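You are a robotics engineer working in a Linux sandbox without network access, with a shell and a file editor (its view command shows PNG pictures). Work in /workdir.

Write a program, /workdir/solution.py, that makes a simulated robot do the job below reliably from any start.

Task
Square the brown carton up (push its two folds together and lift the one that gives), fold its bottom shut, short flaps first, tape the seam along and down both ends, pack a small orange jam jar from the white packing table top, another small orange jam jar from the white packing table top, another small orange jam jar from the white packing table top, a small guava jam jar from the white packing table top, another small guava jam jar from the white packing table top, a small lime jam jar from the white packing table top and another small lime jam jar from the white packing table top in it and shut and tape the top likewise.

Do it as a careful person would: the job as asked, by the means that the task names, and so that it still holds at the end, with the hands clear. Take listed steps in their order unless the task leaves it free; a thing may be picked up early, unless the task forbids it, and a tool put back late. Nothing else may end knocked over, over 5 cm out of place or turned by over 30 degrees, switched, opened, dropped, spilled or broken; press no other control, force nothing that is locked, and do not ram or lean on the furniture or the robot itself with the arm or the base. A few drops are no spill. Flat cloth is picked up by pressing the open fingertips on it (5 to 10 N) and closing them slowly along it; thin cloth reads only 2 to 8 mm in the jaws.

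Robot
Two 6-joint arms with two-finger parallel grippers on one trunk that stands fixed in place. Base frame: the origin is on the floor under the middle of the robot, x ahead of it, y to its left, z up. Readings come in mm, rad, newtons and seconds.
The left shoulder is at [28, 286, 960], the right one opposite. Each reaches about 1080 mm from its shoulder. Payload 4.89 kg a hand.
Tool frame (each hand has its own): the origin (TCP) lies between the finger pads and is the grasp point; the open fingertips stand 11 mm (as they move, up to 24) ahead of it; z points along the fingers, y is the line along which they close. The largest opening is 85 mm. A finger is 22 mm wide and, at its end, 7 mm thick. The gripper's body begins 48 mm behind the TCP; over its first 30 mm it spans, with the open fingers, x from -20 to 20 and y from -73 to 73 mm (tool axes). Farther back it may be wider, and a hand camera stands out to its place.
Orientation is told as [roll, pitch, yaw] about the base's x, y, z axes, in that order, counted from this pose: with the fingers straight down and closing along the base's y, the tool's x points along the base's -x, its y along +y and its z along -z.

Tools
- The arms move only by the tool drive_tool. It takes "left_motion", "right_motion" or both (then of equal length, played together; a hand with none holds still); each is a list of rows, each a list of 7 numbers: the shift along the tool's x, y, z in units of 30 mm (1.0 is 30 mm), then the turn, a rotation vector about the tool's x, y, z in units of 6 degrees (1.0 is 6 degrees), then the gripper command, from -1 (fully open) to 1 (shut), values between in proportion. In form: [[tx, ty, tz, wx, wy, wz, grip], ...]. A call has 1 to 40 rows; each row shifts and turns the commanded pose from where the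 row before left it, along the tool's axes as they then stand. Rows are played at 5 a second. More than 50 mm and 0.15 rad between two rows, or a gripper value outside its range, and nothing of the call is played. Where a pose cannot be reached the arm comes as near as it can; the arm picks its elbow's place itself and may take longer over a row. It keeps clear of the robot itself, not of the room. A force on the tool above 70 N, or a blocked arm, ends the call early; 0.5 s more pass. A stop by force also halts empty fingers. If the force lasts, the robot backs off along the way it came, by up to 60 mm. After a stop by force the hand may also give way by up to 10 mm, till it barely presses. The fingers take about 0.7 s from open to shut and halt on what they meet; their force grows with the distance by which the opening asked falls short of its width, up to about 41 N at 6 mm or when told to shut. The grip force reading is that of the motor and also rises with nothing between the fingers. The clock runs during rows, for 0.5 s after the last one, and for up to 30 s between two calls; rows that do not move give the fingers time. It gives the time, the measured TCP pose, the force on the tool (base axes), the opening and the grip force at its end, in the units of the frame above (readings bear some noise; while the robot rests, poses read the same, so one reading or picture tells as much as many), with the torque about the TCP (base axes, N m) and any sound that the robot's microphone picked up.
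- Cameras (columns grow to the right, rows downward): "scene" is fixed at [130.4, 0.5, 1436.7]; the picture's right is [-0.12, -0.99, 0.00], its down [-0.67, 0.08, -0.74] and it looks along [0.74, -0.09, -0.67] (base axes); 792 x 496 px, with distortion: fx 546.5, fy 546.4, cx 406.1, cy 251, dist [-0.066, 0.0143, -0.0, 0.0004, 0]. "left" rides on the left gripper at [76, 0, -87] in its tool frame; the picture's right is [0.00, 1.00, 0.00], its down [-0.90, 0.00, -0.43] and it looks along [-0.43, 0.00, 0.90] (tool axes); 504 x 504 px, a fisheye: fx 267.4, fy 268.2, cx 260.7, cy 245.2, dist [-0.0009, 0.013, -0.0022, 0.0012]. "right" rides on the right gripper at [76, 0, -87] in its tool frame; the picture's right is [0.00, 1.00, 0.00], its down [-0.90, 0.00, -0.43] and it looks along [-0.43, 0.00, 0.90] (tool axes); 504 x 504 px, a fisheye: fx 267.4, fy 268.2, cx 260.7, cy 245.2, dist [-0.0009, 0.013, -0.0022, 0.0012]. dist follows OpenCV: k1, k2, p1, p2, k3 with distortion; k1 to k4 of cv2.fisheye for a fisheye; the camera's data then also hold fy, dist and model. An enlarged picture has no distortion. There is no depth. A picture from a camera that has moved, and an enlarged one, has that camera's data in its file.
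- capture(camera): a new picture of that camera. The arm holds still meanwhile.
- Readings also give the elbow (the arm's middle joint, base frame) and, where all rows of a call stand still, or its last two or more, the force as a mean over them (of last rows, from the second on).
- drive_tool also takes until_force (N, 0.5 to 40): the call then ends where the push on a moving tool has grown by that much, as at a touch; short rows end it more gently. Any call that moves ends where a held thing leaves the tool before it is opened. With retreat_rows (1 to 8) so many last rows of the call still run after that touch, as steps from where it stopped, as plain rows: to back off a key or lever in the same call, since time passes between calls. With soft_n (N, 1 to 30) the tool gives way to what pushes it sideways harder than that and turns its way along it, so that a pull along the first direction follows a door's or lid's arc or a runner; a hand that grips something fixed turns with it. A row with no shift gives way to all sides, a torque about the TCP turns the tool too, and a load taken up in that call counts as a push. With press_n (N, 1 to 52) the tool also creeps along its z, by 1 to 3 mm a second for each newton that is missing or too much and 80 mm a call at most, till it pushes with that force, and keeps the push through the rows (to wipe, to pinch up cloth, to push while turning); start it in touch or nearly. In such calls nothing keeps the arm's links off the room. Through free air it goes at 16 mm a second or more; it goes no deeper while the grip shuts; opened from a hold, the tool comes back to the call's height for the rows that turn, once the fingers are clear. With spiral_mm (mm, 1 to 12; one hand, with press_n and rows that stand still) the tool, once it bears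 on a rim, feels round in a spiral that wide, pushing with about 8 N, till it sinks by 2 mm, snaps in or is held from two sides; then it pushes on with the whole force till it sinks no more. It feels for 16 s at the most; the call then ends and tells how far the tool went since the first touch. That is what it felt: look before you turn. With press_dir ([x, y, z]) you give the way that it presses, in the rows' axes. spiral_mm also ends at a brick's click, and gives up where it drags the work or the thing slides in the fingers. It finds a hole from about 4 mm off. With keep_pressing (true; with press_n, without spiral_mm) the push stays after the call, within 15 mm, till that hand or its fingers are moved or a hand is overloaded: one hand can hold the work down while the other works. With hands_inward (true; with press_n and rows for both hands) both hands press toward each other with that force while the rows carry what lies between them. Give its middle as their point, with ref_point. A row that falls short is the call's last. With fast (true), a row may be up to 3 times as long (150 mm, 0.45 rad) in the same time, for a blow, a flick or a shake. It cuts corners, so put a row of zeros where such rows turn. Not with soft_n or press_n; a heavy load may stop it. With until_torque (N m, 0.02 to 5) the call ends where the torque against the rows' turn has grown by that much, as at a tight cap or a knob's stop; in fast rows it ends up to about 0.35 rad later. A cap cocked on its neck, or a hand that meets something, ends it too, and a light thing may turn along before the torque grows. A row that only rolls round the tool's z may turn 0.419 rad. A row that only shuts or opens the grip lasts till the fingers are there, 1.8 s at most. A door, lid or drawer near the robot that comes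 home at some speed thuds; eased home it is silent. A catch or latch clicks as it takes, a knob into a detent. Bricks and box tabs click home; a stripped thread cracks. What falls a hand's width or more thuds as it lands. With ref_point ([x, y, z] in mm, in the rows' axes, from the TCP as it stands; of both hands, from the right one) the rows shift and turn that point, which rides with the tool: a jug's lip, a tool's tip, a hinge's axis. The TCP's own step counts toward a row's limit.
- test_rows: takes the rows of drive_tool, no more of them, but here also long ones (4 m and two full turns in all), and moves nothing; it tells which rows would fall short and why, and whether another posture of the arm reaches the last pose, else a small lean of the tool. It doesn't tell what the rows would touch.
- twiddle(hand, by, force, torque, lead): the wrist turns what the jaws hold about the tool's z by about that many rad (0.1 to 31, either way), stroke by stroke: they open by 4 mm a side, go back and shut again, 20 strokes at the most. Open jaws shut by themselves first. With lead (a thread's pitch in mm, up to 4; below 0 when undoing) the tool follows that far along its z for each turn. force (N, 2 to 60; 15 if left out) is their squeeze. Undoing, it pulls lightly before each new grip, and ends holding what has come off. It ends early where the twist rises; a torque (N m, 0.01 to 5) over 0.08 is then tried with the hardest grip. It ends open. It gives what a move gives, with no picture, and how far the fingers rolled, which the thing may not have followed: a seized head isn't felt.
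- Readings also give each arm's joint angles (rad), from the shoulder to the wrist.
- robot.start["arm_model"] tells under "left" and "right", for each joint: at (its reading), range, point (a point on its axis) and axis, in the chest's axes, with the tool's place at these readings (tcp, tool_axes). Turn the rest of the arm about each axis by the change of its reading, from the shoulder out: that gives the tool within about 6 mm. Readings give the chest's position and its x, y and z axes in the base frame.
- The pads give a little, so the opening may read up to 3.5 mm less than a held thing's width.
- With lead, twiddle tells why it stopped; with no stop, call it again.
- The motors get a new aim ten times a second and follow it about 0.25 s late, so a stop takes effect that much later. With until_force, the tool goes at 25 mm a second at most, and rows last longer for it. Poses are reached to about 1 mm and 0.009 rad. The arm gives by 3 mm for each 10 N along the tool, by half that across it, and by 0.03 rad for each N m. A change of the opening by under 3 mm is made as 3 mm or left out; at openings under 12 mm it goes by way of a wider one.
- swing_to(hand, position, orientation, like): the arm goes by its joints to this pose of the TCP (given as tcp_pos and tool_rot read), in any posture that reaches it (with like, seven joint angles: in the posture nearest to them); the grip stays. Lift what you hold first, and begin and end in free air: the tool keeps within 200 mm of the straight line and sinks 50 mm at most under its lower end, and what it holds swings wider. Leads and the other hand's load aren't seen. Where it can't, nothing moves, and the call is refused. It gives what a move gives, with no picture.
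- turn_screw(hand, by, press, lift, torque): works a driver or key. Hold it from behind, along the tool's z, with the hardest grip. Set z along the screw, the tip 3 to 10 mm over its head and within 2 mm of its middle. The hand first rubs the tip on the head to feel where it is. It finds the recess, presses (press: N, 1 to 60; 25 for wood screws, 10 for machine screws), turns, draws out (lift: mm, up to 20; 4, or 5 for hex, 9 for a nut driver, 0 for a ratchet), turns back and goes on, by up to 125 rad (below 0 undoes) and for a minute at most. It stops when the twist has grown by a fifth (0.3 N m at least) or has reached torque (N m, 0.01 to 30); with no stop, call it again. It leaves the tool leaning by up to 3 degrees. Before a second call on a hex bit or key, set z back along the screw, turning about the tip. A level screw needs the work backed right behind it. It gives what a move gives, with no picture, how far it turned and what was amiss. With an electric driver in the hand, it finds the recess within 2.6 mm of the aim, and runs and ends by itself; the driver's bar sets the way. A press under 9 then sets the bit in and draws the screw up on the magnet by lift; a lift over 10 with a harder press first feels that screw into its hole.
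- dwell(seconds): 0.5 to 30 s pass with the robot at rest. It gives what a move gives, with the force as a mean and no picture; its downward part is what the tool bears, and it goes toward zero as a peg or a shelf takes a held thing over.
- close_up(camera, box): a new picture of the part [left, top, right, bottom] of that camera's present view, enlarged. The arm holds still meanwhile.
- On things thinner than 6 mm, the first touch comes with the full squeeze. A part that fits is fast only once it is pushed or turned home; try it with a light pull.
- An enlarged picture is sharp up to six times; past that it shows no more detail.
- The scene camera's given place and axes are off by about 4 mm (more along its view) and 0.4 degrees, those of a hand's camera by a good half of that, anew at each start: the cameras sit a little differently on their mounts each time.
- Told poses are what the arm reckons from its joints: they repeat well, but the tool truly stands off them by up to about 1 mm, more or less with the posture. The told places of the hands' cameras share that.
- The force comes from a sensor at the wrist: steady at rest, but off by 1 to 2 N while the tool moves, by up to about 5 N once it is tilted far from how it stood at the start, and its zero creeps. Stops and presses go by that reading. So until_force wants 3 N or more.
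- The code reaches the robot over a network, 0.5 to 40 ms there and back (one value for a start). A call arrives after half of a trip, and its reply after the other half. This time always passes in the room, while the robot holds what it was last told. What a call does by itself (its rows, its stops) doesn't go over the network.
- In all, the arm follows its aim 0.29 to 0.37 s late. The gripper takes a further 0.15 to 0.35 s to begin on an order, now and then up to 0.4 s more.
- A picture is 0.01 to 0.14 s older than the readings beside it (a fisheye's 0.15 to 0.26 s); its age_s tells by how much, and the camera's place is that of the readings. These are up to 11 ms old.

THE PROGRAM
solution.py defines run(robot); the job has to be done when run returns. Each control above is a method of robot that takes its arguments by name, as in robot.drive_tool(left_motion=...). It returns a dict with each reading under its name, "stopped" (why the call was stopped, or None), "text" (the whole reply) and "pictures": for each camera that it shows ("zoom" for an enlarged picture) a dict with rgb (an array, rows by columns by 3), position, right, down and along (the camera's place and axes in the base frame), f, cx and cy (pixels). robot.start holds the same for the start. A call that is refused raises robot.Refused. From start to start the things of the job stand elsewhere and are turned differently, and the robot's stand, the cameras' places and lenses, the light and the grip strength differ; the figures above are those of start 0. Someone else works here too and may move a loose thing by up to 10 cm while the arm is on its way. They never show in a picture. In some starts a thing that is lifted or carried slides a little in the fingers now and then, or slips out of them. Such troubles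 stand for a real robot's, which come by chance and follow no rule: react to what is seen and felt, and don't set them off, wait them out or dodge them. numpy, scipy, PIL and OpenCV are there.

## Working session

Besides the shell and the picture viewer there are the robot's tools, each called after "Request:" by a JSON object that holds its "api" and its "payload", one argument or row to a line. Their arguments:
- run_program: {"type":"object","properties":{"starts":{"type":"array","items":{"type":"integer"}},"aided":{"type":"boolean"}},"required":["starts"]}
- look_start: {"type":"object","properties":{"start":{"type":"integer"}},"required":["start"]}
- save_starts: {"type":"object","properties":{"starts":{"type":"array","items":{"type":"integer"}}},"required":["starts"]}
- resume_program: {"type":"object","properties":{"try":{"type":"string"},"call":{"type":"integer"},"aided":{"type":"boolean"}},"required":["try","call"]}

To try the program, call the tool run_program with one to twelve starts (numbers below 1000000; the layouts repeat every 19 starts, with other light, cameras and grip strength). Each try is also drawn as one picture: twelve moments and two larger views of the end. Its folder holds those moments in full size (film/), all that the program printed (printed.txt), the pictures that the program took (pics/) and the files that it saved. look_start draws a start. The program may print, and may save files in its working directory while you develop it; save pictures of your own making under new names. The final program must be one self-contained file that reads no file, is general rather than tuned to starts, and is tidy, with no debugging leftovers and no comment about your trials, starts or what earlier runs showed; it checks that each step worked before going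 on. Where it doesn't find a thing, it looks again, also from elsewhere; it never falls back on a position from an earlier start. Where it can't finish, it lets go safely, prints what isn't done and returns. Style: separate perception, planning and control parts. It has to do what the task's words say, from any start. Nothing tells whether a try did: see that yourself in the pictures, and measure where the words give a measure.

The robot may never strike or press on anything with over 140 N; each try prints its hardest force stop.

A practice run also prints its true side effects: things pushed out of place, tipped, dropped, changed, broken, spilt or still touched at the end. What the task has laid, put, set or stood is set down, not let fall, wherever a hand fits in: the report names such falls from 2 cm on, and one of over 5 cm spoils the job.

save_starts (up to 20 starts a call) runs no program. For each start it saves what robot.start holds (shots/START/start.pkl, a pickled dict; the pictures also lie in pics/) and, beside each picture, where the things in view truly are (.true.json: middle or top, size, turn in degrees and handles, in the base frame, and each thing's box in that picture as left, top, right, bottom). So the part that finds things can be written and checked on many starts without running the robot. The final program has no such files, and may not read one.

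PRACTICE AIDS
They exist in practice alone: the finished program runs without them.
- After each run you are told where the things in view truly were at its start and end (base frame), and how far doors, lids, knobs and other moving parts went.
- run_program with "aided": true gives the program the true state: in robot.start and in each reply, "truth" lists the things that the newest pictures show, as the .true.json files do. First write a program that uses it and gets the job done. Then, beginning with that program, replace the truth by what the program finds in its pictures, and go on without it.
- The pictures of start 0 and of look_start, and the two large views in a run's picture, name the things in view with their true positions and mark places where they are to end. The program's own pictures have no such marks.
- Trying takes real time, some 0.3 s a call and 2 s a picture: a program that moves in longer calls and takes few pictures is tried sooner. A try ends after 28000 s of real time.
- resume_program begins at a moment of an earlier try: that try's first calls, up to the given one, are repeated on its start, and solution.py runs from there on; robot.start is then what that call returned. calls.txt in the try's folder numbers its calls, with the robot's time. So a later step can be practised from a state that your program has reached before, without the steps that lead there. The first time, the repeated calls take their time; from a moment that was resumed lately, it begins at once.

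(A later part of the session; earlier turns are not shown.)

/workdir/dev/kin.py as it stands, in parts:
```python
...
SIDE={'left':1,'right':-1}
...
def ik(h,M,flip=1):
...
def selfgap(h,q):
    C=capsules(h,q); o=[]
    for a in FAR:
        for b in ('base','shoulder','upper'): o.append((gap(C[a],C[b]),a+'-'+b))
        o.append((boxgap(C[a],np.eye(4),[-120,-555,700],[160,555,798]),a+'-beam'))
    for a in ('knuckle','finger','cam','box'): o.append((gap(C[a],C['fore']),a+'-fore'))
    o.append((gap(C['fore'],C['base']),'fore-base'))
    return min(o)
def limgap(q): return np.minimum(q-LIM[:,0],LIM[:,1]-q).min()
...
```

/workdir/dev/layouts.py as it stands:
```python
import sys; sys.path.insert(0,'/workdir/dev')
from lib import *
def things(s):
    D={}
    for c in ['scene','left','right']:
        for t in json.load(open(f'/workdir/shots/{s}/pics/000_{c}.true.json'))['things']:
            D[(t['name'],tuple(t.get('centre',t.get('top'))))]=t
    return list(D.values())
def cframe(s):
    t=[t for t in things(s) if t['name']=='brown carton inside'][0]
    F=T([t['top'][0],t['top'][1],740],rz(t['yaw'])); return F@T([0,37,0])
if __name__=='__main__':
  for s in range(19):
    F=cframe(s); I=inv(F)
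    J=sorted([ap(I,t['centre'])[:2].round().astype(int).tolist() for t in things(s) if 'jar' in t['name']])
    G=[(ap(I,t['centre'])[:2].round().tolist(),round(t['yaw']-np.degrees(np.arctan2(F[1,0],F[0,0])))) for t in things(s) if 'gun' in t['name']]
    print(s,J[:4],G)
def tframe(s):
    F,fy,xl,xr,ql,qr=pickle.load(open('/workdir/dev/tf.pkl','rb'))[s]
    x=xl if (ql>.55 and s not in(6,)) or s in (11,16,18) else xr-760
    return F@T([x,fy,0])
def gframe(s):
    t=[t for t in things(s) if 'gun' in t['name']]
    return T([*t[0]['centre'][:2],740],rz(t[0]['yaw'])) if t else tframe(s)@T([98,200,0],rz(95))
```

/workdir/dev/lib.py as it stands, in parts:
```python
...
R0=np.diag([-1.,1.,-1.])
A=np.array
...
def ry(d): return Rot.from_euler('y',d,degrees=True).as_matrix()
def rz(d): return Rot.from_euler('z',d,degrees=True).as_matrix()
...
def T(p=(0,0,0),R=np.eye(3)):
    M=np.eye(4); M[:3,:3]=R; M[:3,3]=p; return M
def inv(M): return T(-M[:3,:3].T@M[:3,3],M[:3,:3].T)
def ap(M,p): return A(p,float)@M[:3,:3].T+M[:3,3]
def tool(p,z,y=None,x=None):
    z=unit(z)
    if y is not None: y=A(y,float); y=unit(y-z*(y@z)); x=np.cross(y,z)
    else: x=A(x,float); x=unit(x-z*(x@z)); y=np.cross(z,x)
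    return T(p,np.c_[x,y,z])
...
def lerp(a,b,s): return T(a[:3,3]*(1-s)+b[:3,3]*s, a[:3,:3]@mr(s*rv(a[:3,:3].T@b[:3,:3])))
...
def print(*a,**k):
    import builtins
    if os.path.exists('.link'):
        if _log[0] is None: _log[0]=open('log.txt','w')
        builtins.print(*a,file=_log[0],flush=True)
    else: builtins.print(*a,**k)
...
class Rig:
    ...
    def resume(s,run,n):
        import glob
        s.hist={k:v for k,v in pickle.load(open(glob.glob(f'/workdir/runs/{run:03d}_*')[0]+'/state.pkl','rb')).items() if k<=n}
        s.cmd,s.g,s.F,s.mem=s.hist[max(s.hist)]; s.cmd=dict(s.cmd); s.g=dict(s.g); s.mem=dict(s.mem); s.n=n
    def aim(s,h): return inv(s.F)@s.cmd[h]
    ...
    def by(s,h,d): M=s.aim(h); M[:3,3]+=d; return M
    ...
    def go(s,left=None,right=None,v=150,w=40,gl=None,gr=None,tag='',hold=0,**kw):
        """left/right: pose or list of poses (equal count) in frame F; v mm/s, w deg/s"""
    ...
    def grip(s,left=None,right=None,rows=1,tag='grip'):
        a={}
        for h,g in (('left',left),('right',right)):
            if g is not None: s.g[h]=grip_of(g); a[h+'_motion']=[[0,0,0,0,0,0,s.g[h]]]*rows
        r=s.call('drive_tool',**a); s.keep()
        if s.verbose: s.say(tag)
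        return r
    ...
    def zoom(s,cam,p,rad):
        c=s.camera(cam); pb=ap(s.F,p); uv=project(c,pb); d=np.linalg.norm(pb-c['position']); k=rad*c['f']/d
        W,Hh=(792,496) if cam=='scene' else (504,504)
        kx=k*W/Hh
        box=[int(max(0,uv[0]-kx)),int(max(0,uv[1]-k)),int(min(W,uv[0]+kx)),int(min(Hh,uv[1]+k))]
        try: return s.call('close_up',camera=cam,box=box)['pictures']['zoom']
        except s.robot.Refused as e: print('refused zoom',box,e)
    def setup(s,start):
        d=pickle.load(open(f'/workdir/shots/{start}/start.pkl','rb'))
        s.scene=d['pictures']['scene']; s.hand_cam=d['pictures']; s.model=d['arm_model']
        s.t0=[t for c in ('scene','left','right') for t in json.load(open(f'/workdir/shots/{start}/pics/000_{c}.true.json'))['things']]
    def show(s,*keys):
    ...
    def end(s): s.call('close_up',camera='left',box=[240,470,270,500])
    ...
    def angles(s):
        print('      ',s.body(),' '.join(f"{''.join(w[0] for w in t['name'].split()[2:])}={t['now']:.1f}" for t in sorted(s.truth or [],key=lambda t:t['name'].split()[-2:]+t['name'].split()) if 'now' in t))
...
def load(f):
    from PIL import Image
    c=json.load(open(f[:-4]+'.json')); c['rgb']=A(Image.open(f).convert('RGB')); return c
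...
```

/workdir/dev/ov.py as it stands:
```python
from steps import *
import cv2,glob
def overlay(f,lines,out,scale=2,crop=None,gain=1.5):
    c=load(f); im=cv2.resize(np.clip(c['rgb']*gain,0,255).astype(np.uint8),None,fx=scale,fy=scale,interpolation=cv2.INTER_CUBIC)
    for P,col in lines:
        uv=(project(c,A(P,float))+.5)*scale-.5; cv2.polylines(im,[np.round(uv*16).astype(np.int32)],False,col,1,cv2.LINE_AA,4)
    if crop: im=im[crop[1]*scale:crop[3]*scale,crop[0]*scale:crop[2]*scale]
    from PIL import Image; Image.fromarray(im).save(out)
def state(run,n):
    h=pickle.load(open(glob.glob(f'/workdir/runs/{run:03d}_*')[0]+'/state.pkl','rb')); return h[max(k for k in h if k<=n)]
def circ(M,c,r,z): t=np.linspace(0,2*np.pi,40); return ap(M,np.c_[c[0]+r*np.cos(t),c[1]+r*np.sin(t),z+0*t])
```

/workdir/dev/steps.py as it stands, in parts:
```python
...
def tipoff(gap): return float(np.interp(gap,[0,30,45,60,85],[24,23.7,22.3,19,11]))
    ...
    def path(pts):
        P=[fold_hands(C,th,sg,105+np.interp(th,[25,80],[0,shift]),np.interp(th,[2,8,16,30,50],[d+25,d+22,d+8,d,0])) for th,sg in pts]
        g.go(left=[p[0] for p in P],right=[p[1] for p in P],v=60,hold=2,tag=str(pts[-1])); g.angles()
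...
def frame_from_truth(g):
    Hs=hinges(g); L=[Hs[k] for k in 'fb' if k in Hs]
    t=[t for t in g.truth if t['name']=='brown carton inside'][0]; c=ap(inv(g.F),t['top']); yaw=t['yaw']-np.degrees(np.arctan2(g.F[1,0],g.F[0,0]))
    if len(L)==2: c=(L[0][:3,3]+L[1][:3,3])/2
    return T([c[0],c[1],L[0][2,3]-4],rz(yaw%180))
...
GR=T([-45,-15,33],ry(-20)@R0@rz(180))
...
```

View /workdir/start0/pics/000_scene.png

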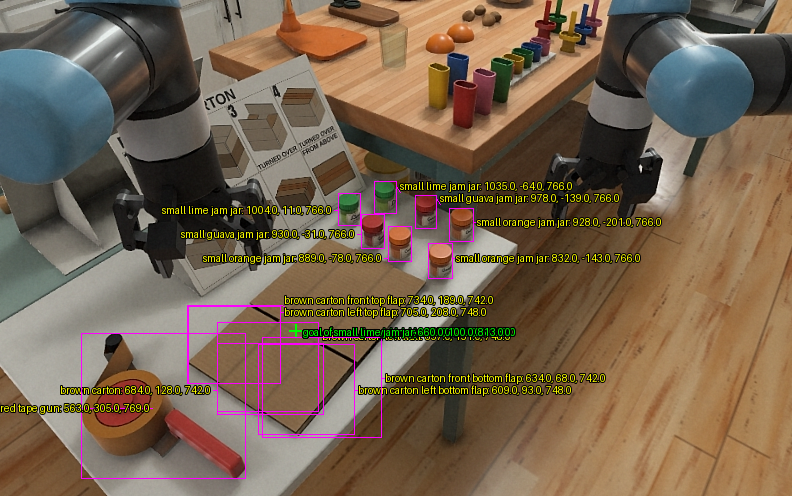

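```bash
cd /workdir && cat >> dev/steps.py <<'E'
def side_tips(W,side,a,push,gap=50,lean=50):
    n=A([0,side,0.]); av=ry(a)@A([0,0,1.]); s,c=np.sin(np.radians(lean)),np.cos(np.radians(lean))
    z=-(s*n+c*av); x=-c*n+s*av
    return W@tool((73.5-push)*n-11*x-tipoff(gap)*z,z,x=x)
def flip_frames(W0,W1,under0,under1,n=9,clear=12):
    out=[]
    for s in np.linspace(0,1,n+1):
        ph=np.radians(90*s); W=lerp(W0,W1,s); W[2,3]=under0*np.cos(ph)+under1*np.sin(ph)+clear; out.append((W,90*s))
    return out
def chk(g,h,Ms):
    o=[]
    for M in Ms:
        q=ik(h,g.F@M); o.append(-999 if q is None else min(selfgap(h,q)[0],250*limgap(q),250*(q[4]-.2)))
    return round(min(o))
E
cat > /tmp/t.py <<'E'
import sys; sys.path.insert(0,'/workdir/dev')
from steps import *
from ov import state
class G: pass
g=G(); cmd,gr,g.F,mem=state(29,114); K=mem['K']; print(K)
for h in H: print(h,ap(inv(g.F),[60,420*SIDE[h],960]))
W=K@T([0,0,-39])
for a0 in (-90,-75,-60,-45,-30):
    print(a0,[[chk(g,h,[side_tips(Wi,SIDE[h],a0+p,0) for Wi,p in flip_frames(W,W,u0,u1)]) for h in H] for u0,u1 in((114,108.5),(108.5,45))])
E
python3 /tmp/t.py; tail -5 runs/029_*/log.txt | cut -c1-250
```

```text
[[  0.1  -1.    0.  356.1]
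 [  1.    0.1   0.  132.1]
 [  0.    0.    1.  153. ]
 [  0.    0.    0.    1. ]]
left [-341.4   24.3  220. ]
right [ 252.5 -569.7  220. ]
-90 [[16, -38], [14, -38]]
-75 [[65, -6], [63, -6]]
-60 [[70, 35], [70, 35]]
-45 [[62, -999], [62, -999]]
-30 [[32, -999], [32, -999]]
[112] t=189 t-40 L p[368.  345.3 267.3] f[ 0.3  7.8 -6.1] g22.4/39 R p[422.2 126.7 180.5] f[-0.6 -2.5 13.6] g50.9/2 heard: snap
       c[427.9 123.3 114. ] yaw86 tilt90 bbf=90.2 fbf=90.0 lbf=89.9 rbf=89.9 lw=89.6 ftf=1.0
[113] t=191  L p[371.  367.5 266.1] f[-0.6 -1.  -9.2] g22.4/40 R p[422.2 126.8 180.5] f[-0.7 -2.1 12.8] g50.9/2
[114] t=194  L p[371.2 376.9 396.2] f[ -0.3  -1.3 -10. ] g22.1/40 R p[422.2 126.8 180.5] f[-0.6 -1.8 13.1] g50.9/2
       c[427.9 123.3 114. ] yaw86 tilt90 bbf=90.2 fbf=90.0 lbf=89.8 rbf=89.8 lw=89.6 rw=89.6
```

```bash
cd /workdir && cat >> dev/steps.py <<'E'
def spread_tool(Hf,th,r,tau,off=0,spin=0):
    """fingertip corner on the flap's inner face; th outward angle"""
    a=np.radians(th); b=np.radians(tau); d=A([-np.sin(a),0,np.cos(a)]); n=A([np.cos(a),0,np.sin(a)]); m=A([np.cos(b),0,np.sin(b)])
    return Hf@T(r*d+(1.75+off+11*abs(n@m))*n,ry(-tau))@T([0,0,24],R0@rz(spin))
E
cat > solution.py <<'E'
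import sys,time; sys.path.insert(0,'/workdir/dev')
from steps import *
def run(robot):
    g=Rig(robot); g.setup(12); g.resume(29,114); K=g.mem['K']
    p=GR[:3,3]; G2=T(p,ry(-5))@T(-p)@GR
    def look(z=120): g.zoom('scene',[360,130,z],190); g.angles()
    G=inv(g.F)@gframe(12)
    g.go(right=g.by('right',[0,0,20]),v=40); g.go(right=g.by('right',[60,0,80]))
    g.go(left=T([0,0,150])@G@G2,v=150); g.go(left=T([0,0,12])@G@G2,v=100); g.go(left=T([0,0,-3])@G@G2,until_force=3,v=15,tag='down')
    g.grip(left=55); g.go(left=g.aim('left')@T([0,0,-150])); look(); g.show('gun'); print(G)
    K=frame_from_truth(g); W=K@T([0,0,-39]); print(W)
    for u0,u1 in ((114,108.5),(108.5,44.75)):
        W0=W.copy(); W0[2,3]=u0; W1=W.copy(); W1[2,3]=u1
        both=lambda W,a,push:{h:side_tips(W,SIDE[h],a,push) for h in H}
        g.go(**{h:T([0,0,70])@M for h,M in both(W0,-60,-40).items()},gl=50,gr=50,v=200,w=60)
        g.go(**both(W0,-60,-12)); g.go(**both(W0,-60,2),v=20,hold=2,tag='squeeze')
        P=[both(Wi,-60+ph,2) for Wi,ph in flip_frames(W0,W1,u0,u1)]
        g.go(**{h:[p[h] for p in P[:6]] for h in H},v=80,w=25); look()
        g.go(**{h:[p[h] for p in P[6:]] for h in H},v=80,w=25); g.angles()
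        g.go(**both(W1,30,2),v=20,hold=1,tag='down'); g.go(**both(W1,30,-20),v=40)
        g.go(**{h:T([0,0,80])@M for h,M in both(W1,30,-30).items()}); look()
    g.show('carton')
    g.end()
E
```

```text
(no output)
```

Request:
{"api": "resume_program", "payload": {
  "try": "029_start12",
  "call": 114,
  "aided": true
}}

```text
start 12: the program ran to its end; ended at 242 s after 29 calls; force stops 0; side effects: none; picture: runs/030_start12/film.png
truly, at the start (base frame, mm): brown carton middle [582.0, 14.0, 742.0], turned -35.0 degrees; small orange jam jar middle [832.0, -280.0, 766.0], turned -36.0 degrees; brown carton inside top [560.0, -16.0, 813.0], turned -35.0 degrees; small orange jam jar middle [811.0, -145.0, 766.0], turned -53.0 degrees; small orange jam jar middle [767.0, -218.0, 766.0], turned -56.0 degrees; small guava jam jar middle [903.0, -209.0, 766.0], turned -46.0 degrees; small guava jam jar middle [848.0, -90.0, 766.0], turned -47.0 degrees; small lime jam jar middle [899.0, -42.0, 766.0], turned -34.0 degrees; small lime jam jar middle [975.0, -122.0, 766.0], turned -31.0 degrees; brown carton back bottom flap middle [650.0, -131.0, 751.0], turned to 0.0 degrees (shut 90.0, open 0.0); red tape gun middle [492.0, 234.0, 769.0], turned 50.0 degrees; brown carton left top flap middle [596.0, 96.0, 748.0], turned to 0.0 degrees (shut 90.0, open 0.0); brown carton front top flap middle [627.0, 78.0, 742.0], turned to 0.0 degrees (shut 90.0, open 0.0); brown carton left wall middle [553.0, 34.0, 748.0], turned to 2.0 degrees (shut 90.0, open 0.0); brown carton back wall middle [696.0, -67.0, 751.0], turned to 178.0 degrees (shut 90.0, open 0.0); brown carton front bottom flap middle [536.0, -50.0, 742.0], turned to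 0.0 degrees (shut 90.0, open 0.0)
truly, at the end (base frame, mm): brown carton middle [691.0, -34.0, 854.0], turned 42.0 degrees; small orange jam jar middle [832.0, -280.0, 766.0], turned -36.0 degrees; brown carton inside top [643.0, 19.0, 891.0], turned 42.0 degrees; small orange jam jar middle [811.0, -145.0, 766.0], turned -53.0 degrees; small orange jam jar middle [767.0, -218.0, 766.0], turned -56.0 degrees; small guava jam jar middle [903.0, -209.0, 766.0], turned -46.0 degrees; small guava jam jar middle [848.0, -90.0, 766.0], turned -47.0 degrees; small lime jam jar middle [899.0, -42.0, 766.0], turned -34.0 degrees; small lime jam jar middle [975.0, -122.0, 766.0], turned -31.0 degrees; brown carton back wall middle [596.0, 74.0, 854.0], turned to 90.4 degrees (shut 90.0, open 0.0); brown carton front top flap middle [691.0, -34.0, 775.0], turned to 0.5 degrees (shut 90.0, open 0.0); brown carton back top flap middle [597.0, 73.0, 775.0], turned to 1.5 degrees (shut 90.0, open 0.0); brown carton front bottom flap middle [667.0, -8.0, 897.0], turned to 90.0 degrees (shut 90.0, open 0.0); brown carton back bottom flap middle [620.0, 47.0, 897.0], turned to 90.2 degrees (shut 90.0, open 0.0); brown carton right wall middle [724.0, 91.0, 854.0], turned to 89.6 degrees (shut 90.0, open 0.0); brown carton right bottom flap middle [697.0, 67.0, 893.0], turned to 89.8 degrees (shut 90.0, open 0.0)
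truly, parts that move: brown carton back bottom flap turns from 90 (shut) to 0 (open) degrees: 0 at the start, 0 to 90.2 on the way, 90.2 at the end; brown carton left top flap turns from 90 (shut) to 0 (open) degrees: 0 at the start, 0 to 0 on the way, 0 at the end; brown carton front top flap turns from 90 (shut) to 0 (open) degrees: 0 at the start, 0 to 0.9 on the way, 0.5 at the end; brown carton left wall turns from 90 (shut) to 0 (open) degrees: 2 at the start, 2 to 89.6 on the way, 89.6 at the end; brown carton back wall turns from 90 (shut) to 0 (open) degrees: 178 at the start, 90.4 to 178 on the way, 90.4 at the end; brown carton front bottom flap turns from 90 (shut) to 0 (open) degrees: 0 at the start, 0 to 90 on the way, 90 at the end; brown carton right bottom flap turns from 90 (shut) to 0 (open) degrees: 89.9 at the start, 89.8 to 89.9 on the way, 89.8 at the end; brown carton left bottom flap turns from 90 (shut) to 0 (open) degrees: 89.9 at the start, 89.8 to 89.9 on the way, 89.8 at the end
```

```bash
cd /workdir && ./lg 70 && ./mz 3 500
```

```text
/workdir/runs/030_start12
[115] t=196  L p[371.3 378.  395.6] f[-0.1 -0.6 -9.8] g22.1/40 R p[421.6 127.6 196.1] f[-0.   2.3  1.2] g50.4/0
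[116] t=197  L p[371.3 378.  395.7] f[-0.1 -0.6 -9.8] g22.1/40 R p[481.8 127.1 276. ] f[-0.1  2.9  0.8] g50.4/0
[117] t=201  L p[111.7 155.5 183.9] f[ 0.3  1.4 -3.2] g22.1/40 R p[481.9 127.2 275.7] f[0.4 2.7 1.5] g50.4/0
[118] t=203  L p[111.6 155.6  46. ] f[ 0.2  1.1 -3. ] g22.1/40 R p[481.8 127.1 275.9] f[0.6 3.  1.5] g50.4/0
[119] t=205 down L p[112.6 155.8  38.7] f[ 0.1  1.2 -2.9] g22.1/40 R p[481.9 127.2 275.8] f[0.5 2.6 0.9] g50.4/0 stopped in row 5 (left hand): TOUCH
[120] t=206 grip L p[112.7 155.8  39. ] f[0.5 0.8 0.6] g55.7/0 R p[481.8 127.1 275.9] f[0.1 3.  1. ] g50.4/0
[121] t=208  L p[117.5  92.5 175.8] f[0.1 1.3 0.5] g55.7/0 R p[481.8 127.1 275.8] f[0.1 2.3 1.3] g50.4/0
       c[427.9 124.7 114. ] yaw86 tilt90 bw=90.4 bbf=90.2 fbf=90.0 lbf=89.8 rbf=89.8 btf=1.0
      red tape gun c[ 92.7 201.1  29. ] yaw96 size=[307.0, 125.0, 58.0] tilt=0 foot_top_z=[740.0, 798.0]
[[ -0.1  -1.    0.   95.6]
 [  1.   -0.1   0.  198.3]
 [  0.    0.    1.    0. ]
 [  0.    0.    0.    1. ]]
[[  0.1  -1.    0.  356.1]
 [  1.    0.1   0.  130.7]
 [  0.    0.    1.  114. ]
 [  0.    0.    0.    1. ]]
[123] t=211  L p[173.9 116.8 181.8] f[-0.4  2.3 -0.3] g50.4/0 R p[488.2 121.1 223.2] f[0.4 2.6 1.8] g50.4/0 left hand OOR: row 10 (row 10: joint 6 at its end; short by 3.0 mm and 0.052 rad)
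[124] t=212  L p[221.  110.4 123.7] f[-0.7  2.3 -0.6] g50.4/0 R p[476.1 158.7 159.6] f[-0.1  2.6  2.1] g50.4/0
[125] t=214 squeeze L p[231.4 118.6 124.7] f[-1.1  2.3 -0.8] g50.4/0 R p[464.7 154.5 152.9] f[0.4 2.8 1.8] g50.4/0
[126] t=217  L p[207.6 142.  171.8] f[-0.2  1.2 -3.6] g50.4/0 R p[454.  118.  196.2] f[-0.4  2.5  1.1] g50.4/0
       c[427.9 124.7 114. ] yaw86 tilt90 bw=90.4 bbf=90.2 fbf=90.0 lbf=89.8 rbf=89.8 btf=1.0 ftf=0.9
[128] t=219  L p[223.4 127.3 128.4] f[-0.8  0.7 -4.5] g50.4/0 R p[460.3 155.5 168.8] f[-0.   4.7 11.8] g52.5/5
       c[434.3 126.8 114. ] yaw86 tilt87 bw=90.4 bbf=90.2 fbf=90.0 lbf=89.8 rbf=89.8 rw=89.6 btf=1.0
[129] t=221 down L p[228.5 122.7 117.6] f[-0.5  1.1 -4.7] g50.4/0 R p[461.4 161.1 154.2] f[0.1 0.9 0.9] g50.4/0
[130] t=222  L p[212.2 108.3 116.8] f[-0.7  0.8 -4.8] g50.4/0 R p[478.7 168.8 164.9] f[0.1 1.  0.2] g50.4/0
[131] t=223  L p[174.1 129.9 184.1] f[-1.3  0.6 -4.7] g50.4/0 R p[475.3 117.9 226.7] f[-0.3  1.3  0.6] g50.4/0
       c[427.2 129.7 114. ] yaw87 tilt90 bw=90.4 bbf=90.2 fbf=90.0 lbf=89.8 rbf=89.8 lw=89.6 btf=1.2
[133] t=226  L p[175.8 113.8 177.2] f[-0.6  2.1 -0.7] g50.4/0 R p[489.4 125.  219.6] f[-0.3  2.5  1.7] g50.4/0
[134] t=227  L p[222.6 107.2 119. ] f[-0.8  2.2 -0.6] g50.4/0 R p[477.2 163.4 156.2] f[0.9 2.2 1.9] g50.4/0
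[135] t=229 squeeze L p[233.  117.4 120.2] f[-0.5  2.1 -0.9] g50.4/0 R p[465.5 158.6 148.9] f[0.3 2.5 2.5] g50.4/0
[136] t=233  L p[227.1 123.3 126.4] f[-0.2  1.6 -2.4] g50.4/0 R p[461.9 153.9 159. ] f[-0.3  1.7  0.9] g50.4/0
       c[427.2 129.7 114. ] yaw87 tilt90 bw=90.4 bbf=90.2 fbf=90.0 lbf=89.8 rbf=89.8 btf=1.2 ftf=0.8
[138] t=236  L p[238.  105.8  93.2] f[-0.2  1.2 -4.8] g50.4/0 R p[469.3 191.3 122.1] f[-0.2  1.2  0.4] g49.9/0 the left forearm leant on something, up to 56 N hardest press of base, trunk or arm so far: 55 N stops so far: 1 stoppe
       c[425.8 149.5 114. ] yaw87 tilt90 bw=90.4 bbf=90.2 fbf=90.0 rbf=89.8 lw=89.6 btf=1.5 ftf=0.5
[139] t=239 down L p[234.4 102.3  98.8] f[-0.6  0.5 -4.8] g50.4/0 R p[480.2 196.  100.5] f[-0.6  1.   0.4] g49.9/0 the left forearm leant on something, up to 96 N hardest press of base, trunk or arm so far: 93 N stops so far: 2 st
[140] t=241  L p[220.7  91.   94.6] f[-0.1  0.6 -4.8] g50.4/0 R p[496.2 203.8  87.8] f[0.4 0.7 0.4] g49.9/0 right hand OOR: row 5 (row 5: joint 3 at its end; short by 7.0 mm and 0.052 rad) the left forearm leant on something, up t
[141] t=242  L p[205.7  95.7 112.3] f[-0.8  0.4 -4.6] g50.4/0 R p[494.8 203.1  96.3] f[-0.1  0.4  0.4] g49.9/0 right hand OOR: row 1 (row 1: joint 3 at its end; short by 10.0 mm and 0.052 rad) hardest press of base, trunk or arm s
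       c[425.8 149.5 114. ] yaw87 tilt90 bw=90.4 bbf=90.2 fbf=90.0 rbf=89.8 rw=89.6 btf=1.5 ftf=0.5
      C c[425.8 149.5 114. ] yaw87 size=[210.0, 86.0, 4.0] tilt=90 foot_top_z=[811.0, 897.0]
      C inside t[354.4 153.  151. ] yaw87 size=[198.0, 128.0]
      C back wall c[282.2 158.7 114. ] p[290.7 263.3 114. ] ax[  0.   0. 100.] now=90.4
      C front top flap c[425.8 149.5  35. ] p[425.8 149.5  71. ] ax[  6. 100.   0.] now=0.5
      C back top flap c[283.7 158.7  35. ] p[282.2 158.7  71. ] ax[  -6. -100.    0.] now=1.5
      C front bottom flap c[390.4 150.9 157. ] p[425.8 149.5 157. ] ax[  -6. -100.    0.] now=90.0
      C back bottom flap c[318.3 156.5 157. ] p[282.2 158.7 157. ] ax[  6. 100.   0.] now=90.2
      C right wall c[360.7 261.2 114. ] p[430.  254.1 114. ] ax[  0.   0. 100.] now=89.6
      C right bottom flap c[358.6 225.1 153. ] p[360.7 261.2 153. ] ax[100.  -6.   0.] now=89.8
['163_zoom.png', '169_zoom.png', '174_zoom.png', '180_zoom.png', '186_zoom.png']
```

View /workdir/view/m.png

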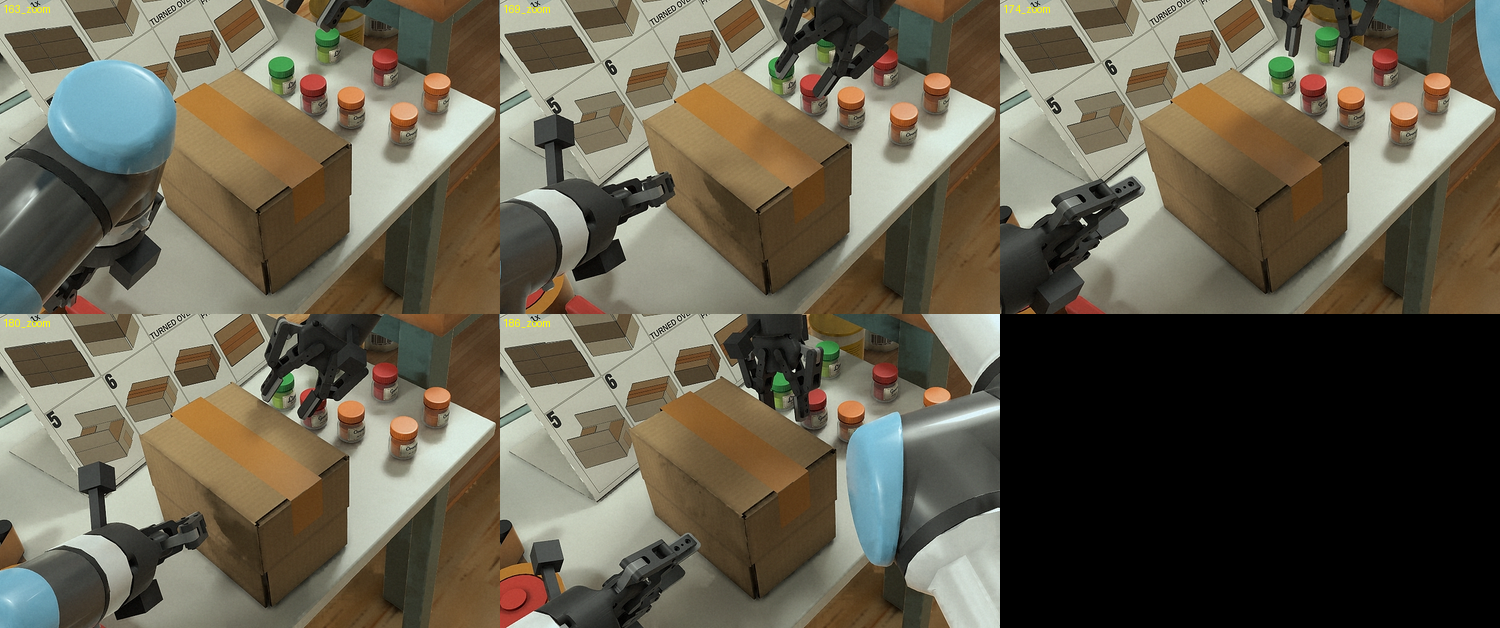

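```bash
cd /workdir
cat runs/030_*/calls.txt | sed -n '121,126p' | cut -c1-300; ls runs/030_*; cat runs/030_*/printed.txt | tail -5 | cut -c1-400; python3 - <<'E'
import pickle
d=pickle.load(open('/workdir/shots/12/start.pkl','rb')); print([k for k in d]); print({k:(v if k!='rgb' else v.shape) for k,v in d['pictures']['left'].items()})
E
python3 -c "
import sys; sys.path.insert(0,'dev')
from layouts import *
for s in range(19):
    F=tframe(s); I=inv(F); C=I@cframe(s)
    L=[t for t in things(s) if 'leaf' in t['name'] or 'sheet' in t['name']]
    print(s,ap(I,[60,420,0])[:2].round(),ap(I,[60,-420,0])[:2].round(),C[:2,3].round(),round(np.degrees(np.arctan2(C[1,0],C[0,0]))),sum('jar' in t['name'] for t in things(s)),[(t['name'],ap(I,t['centre']).round(),t['size']) for t in L])
print(set(t['name'] for s in range(19) for t in things(s)))
"
```

```text
121 208.0 s drive_tool
122 208.0 s close_up
123 210.7 s drive_tool
124 212.1 s drive_tool
125 213.9 s drive_tool
126 216.8 s drive_tool
calls.txt
film
film.png
log.txt
pics
printed.txt
solution.py
state.pkl
['stopped', 'text', 'time', 'left_tcp_pos', 'left_tool_rot', 'left_contact_force', 'left_ft_torque', 'left_finger_gap', 'left_finger_force', 'left_joint angles', 'left_elbow', 'right_tcp_pos', 'right_tool_rot', 'right_contact_force', 'right_ft_torque', 'right_finger_gap', 'right_finger_force', 'right_joint angles', 'right_elbow', 'chest position', 'chest axes', 'pictures', 'arm_model']
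{'position': array([ 543.4,  202.8, 1144.2]), 'right': array([-4.e-04,  1.e+00,  1.e-03]), 'down': array([ 0.9022, -0.    ,  0.4315]), 'along': array([ 0.4315,  0.0011, -0.9022]), 'f': 267.4, 'cx': 260.7, 'cy': 245.2, 'fy': 268.2, 'dist': array([-0.0009,  0.013 , -0.0022,  0.0012]), 'model': 'fisheye', 'age_s': 0.231, 'rgb': (504, 504, 3)}
0 [-340.  -64.] [ 254. -658.] [307. 171.] 5 7 []
1 [-399.  129.] [ 195. -465.] [309. 147.] -3 7 [('carton leaflet', array([474., 451., 133.]), [420.0, 193.0, 265.0])]
2 [-237.  -17.] [ 357. -611.] [328. 116.] 1 7 []
3 [-249.  -72.] [ 345. -666.] [307. 247.] -1 7 [('carton leaflet', array([425., 469., 133.]), [420.0, 193.0, 265.0])]
4 [-293.  -22.] [ 301. -616.] [314. 109.] -7 7 [('carton leaflet', array([478., 450., 133.]), [420.0, 193.0, 265.0])]
5 [-247.  -23.] [ 347. -617.] [313. 159.] 23 7 [('carton leaflet', array([440., 465., 133.]), [420.0, 193.0, 265.0])]
6 [-335.  -32.] [ 259. -626.] [342. 183.] 19 7 [('carton leaflet', array([341., 474., 133.]), [420.0, 193.0, 265.0])]
7 [-190.  -75.] [ 404. -669.] [310. 241.] -12 7 [('carton leaflet', array([443., 473., 133.]), [420.0, 193.0, 265.0])]
8 [-350. -147.] [ 490. -147.] [305. 183.] 0 7 []
9 [-226.   84.] [ 368. -510.] [336. 135.] -8 7 [('carton leaflet', array([393., 486., 133.]), [420.0, 193.0, 265.0])]
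10 [-178.  -25.] [ 416. -619.] [332. 184.] -6 7 [('carton leaflet', array([419., 436., 133.]), [420.0, 193.0, 265.0])]
11 [-221.   85.] [ 373. -509.] [344. 128.] -4 7 [('carton leaflet', array([464., 450., 133.]), [420.0, 193.0, 265.0])]
12 [-341.   24.] [ 253. -570.] [314. 106.] 10 7 []
13 [-403. -144.] [ 437. -144.] [302. 186.] 0 7 []
14 [-309.   38.] [ 285. -556.] [310. 161.] -4 7 []
15 [-181.   27.] [ 413. -567.] [312. 110.] 24 7 [('carton leaflet', array([435., 439., 133.]), [420.0, 193.0, 265.0]), ('churn leaflet', array([389., 710., 133.]), [420.0, 193.0, 265.0])]
16 [-340. -205.] [ 500. -205.] [324. 198.] -9 7 []
17 [-280.  -68.] [ 314. -662.] [309. 203.] -2 7 []
18 [-356. -151.] [ 484. -151.] [313. 177.] -26 7 []
{'small orange jam jar', 'red tape gun', 'ice pop mould', 'brown carton right bottom flap', 'carton leaflet', 'brown carton left bottom flap', 'ice pop stand', 'brown carton back wall', 'small guava jam jar', 'brown carton', 'brown carton front top flap', 'churn leaflet', 'brown carton back bottom flap', 'brown carton left top flap', 'brown carton front bottom flap', 'brown carton inside', 'small lime jam jar', 'brown carton back top flap', 'brown carton left wall'}
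```

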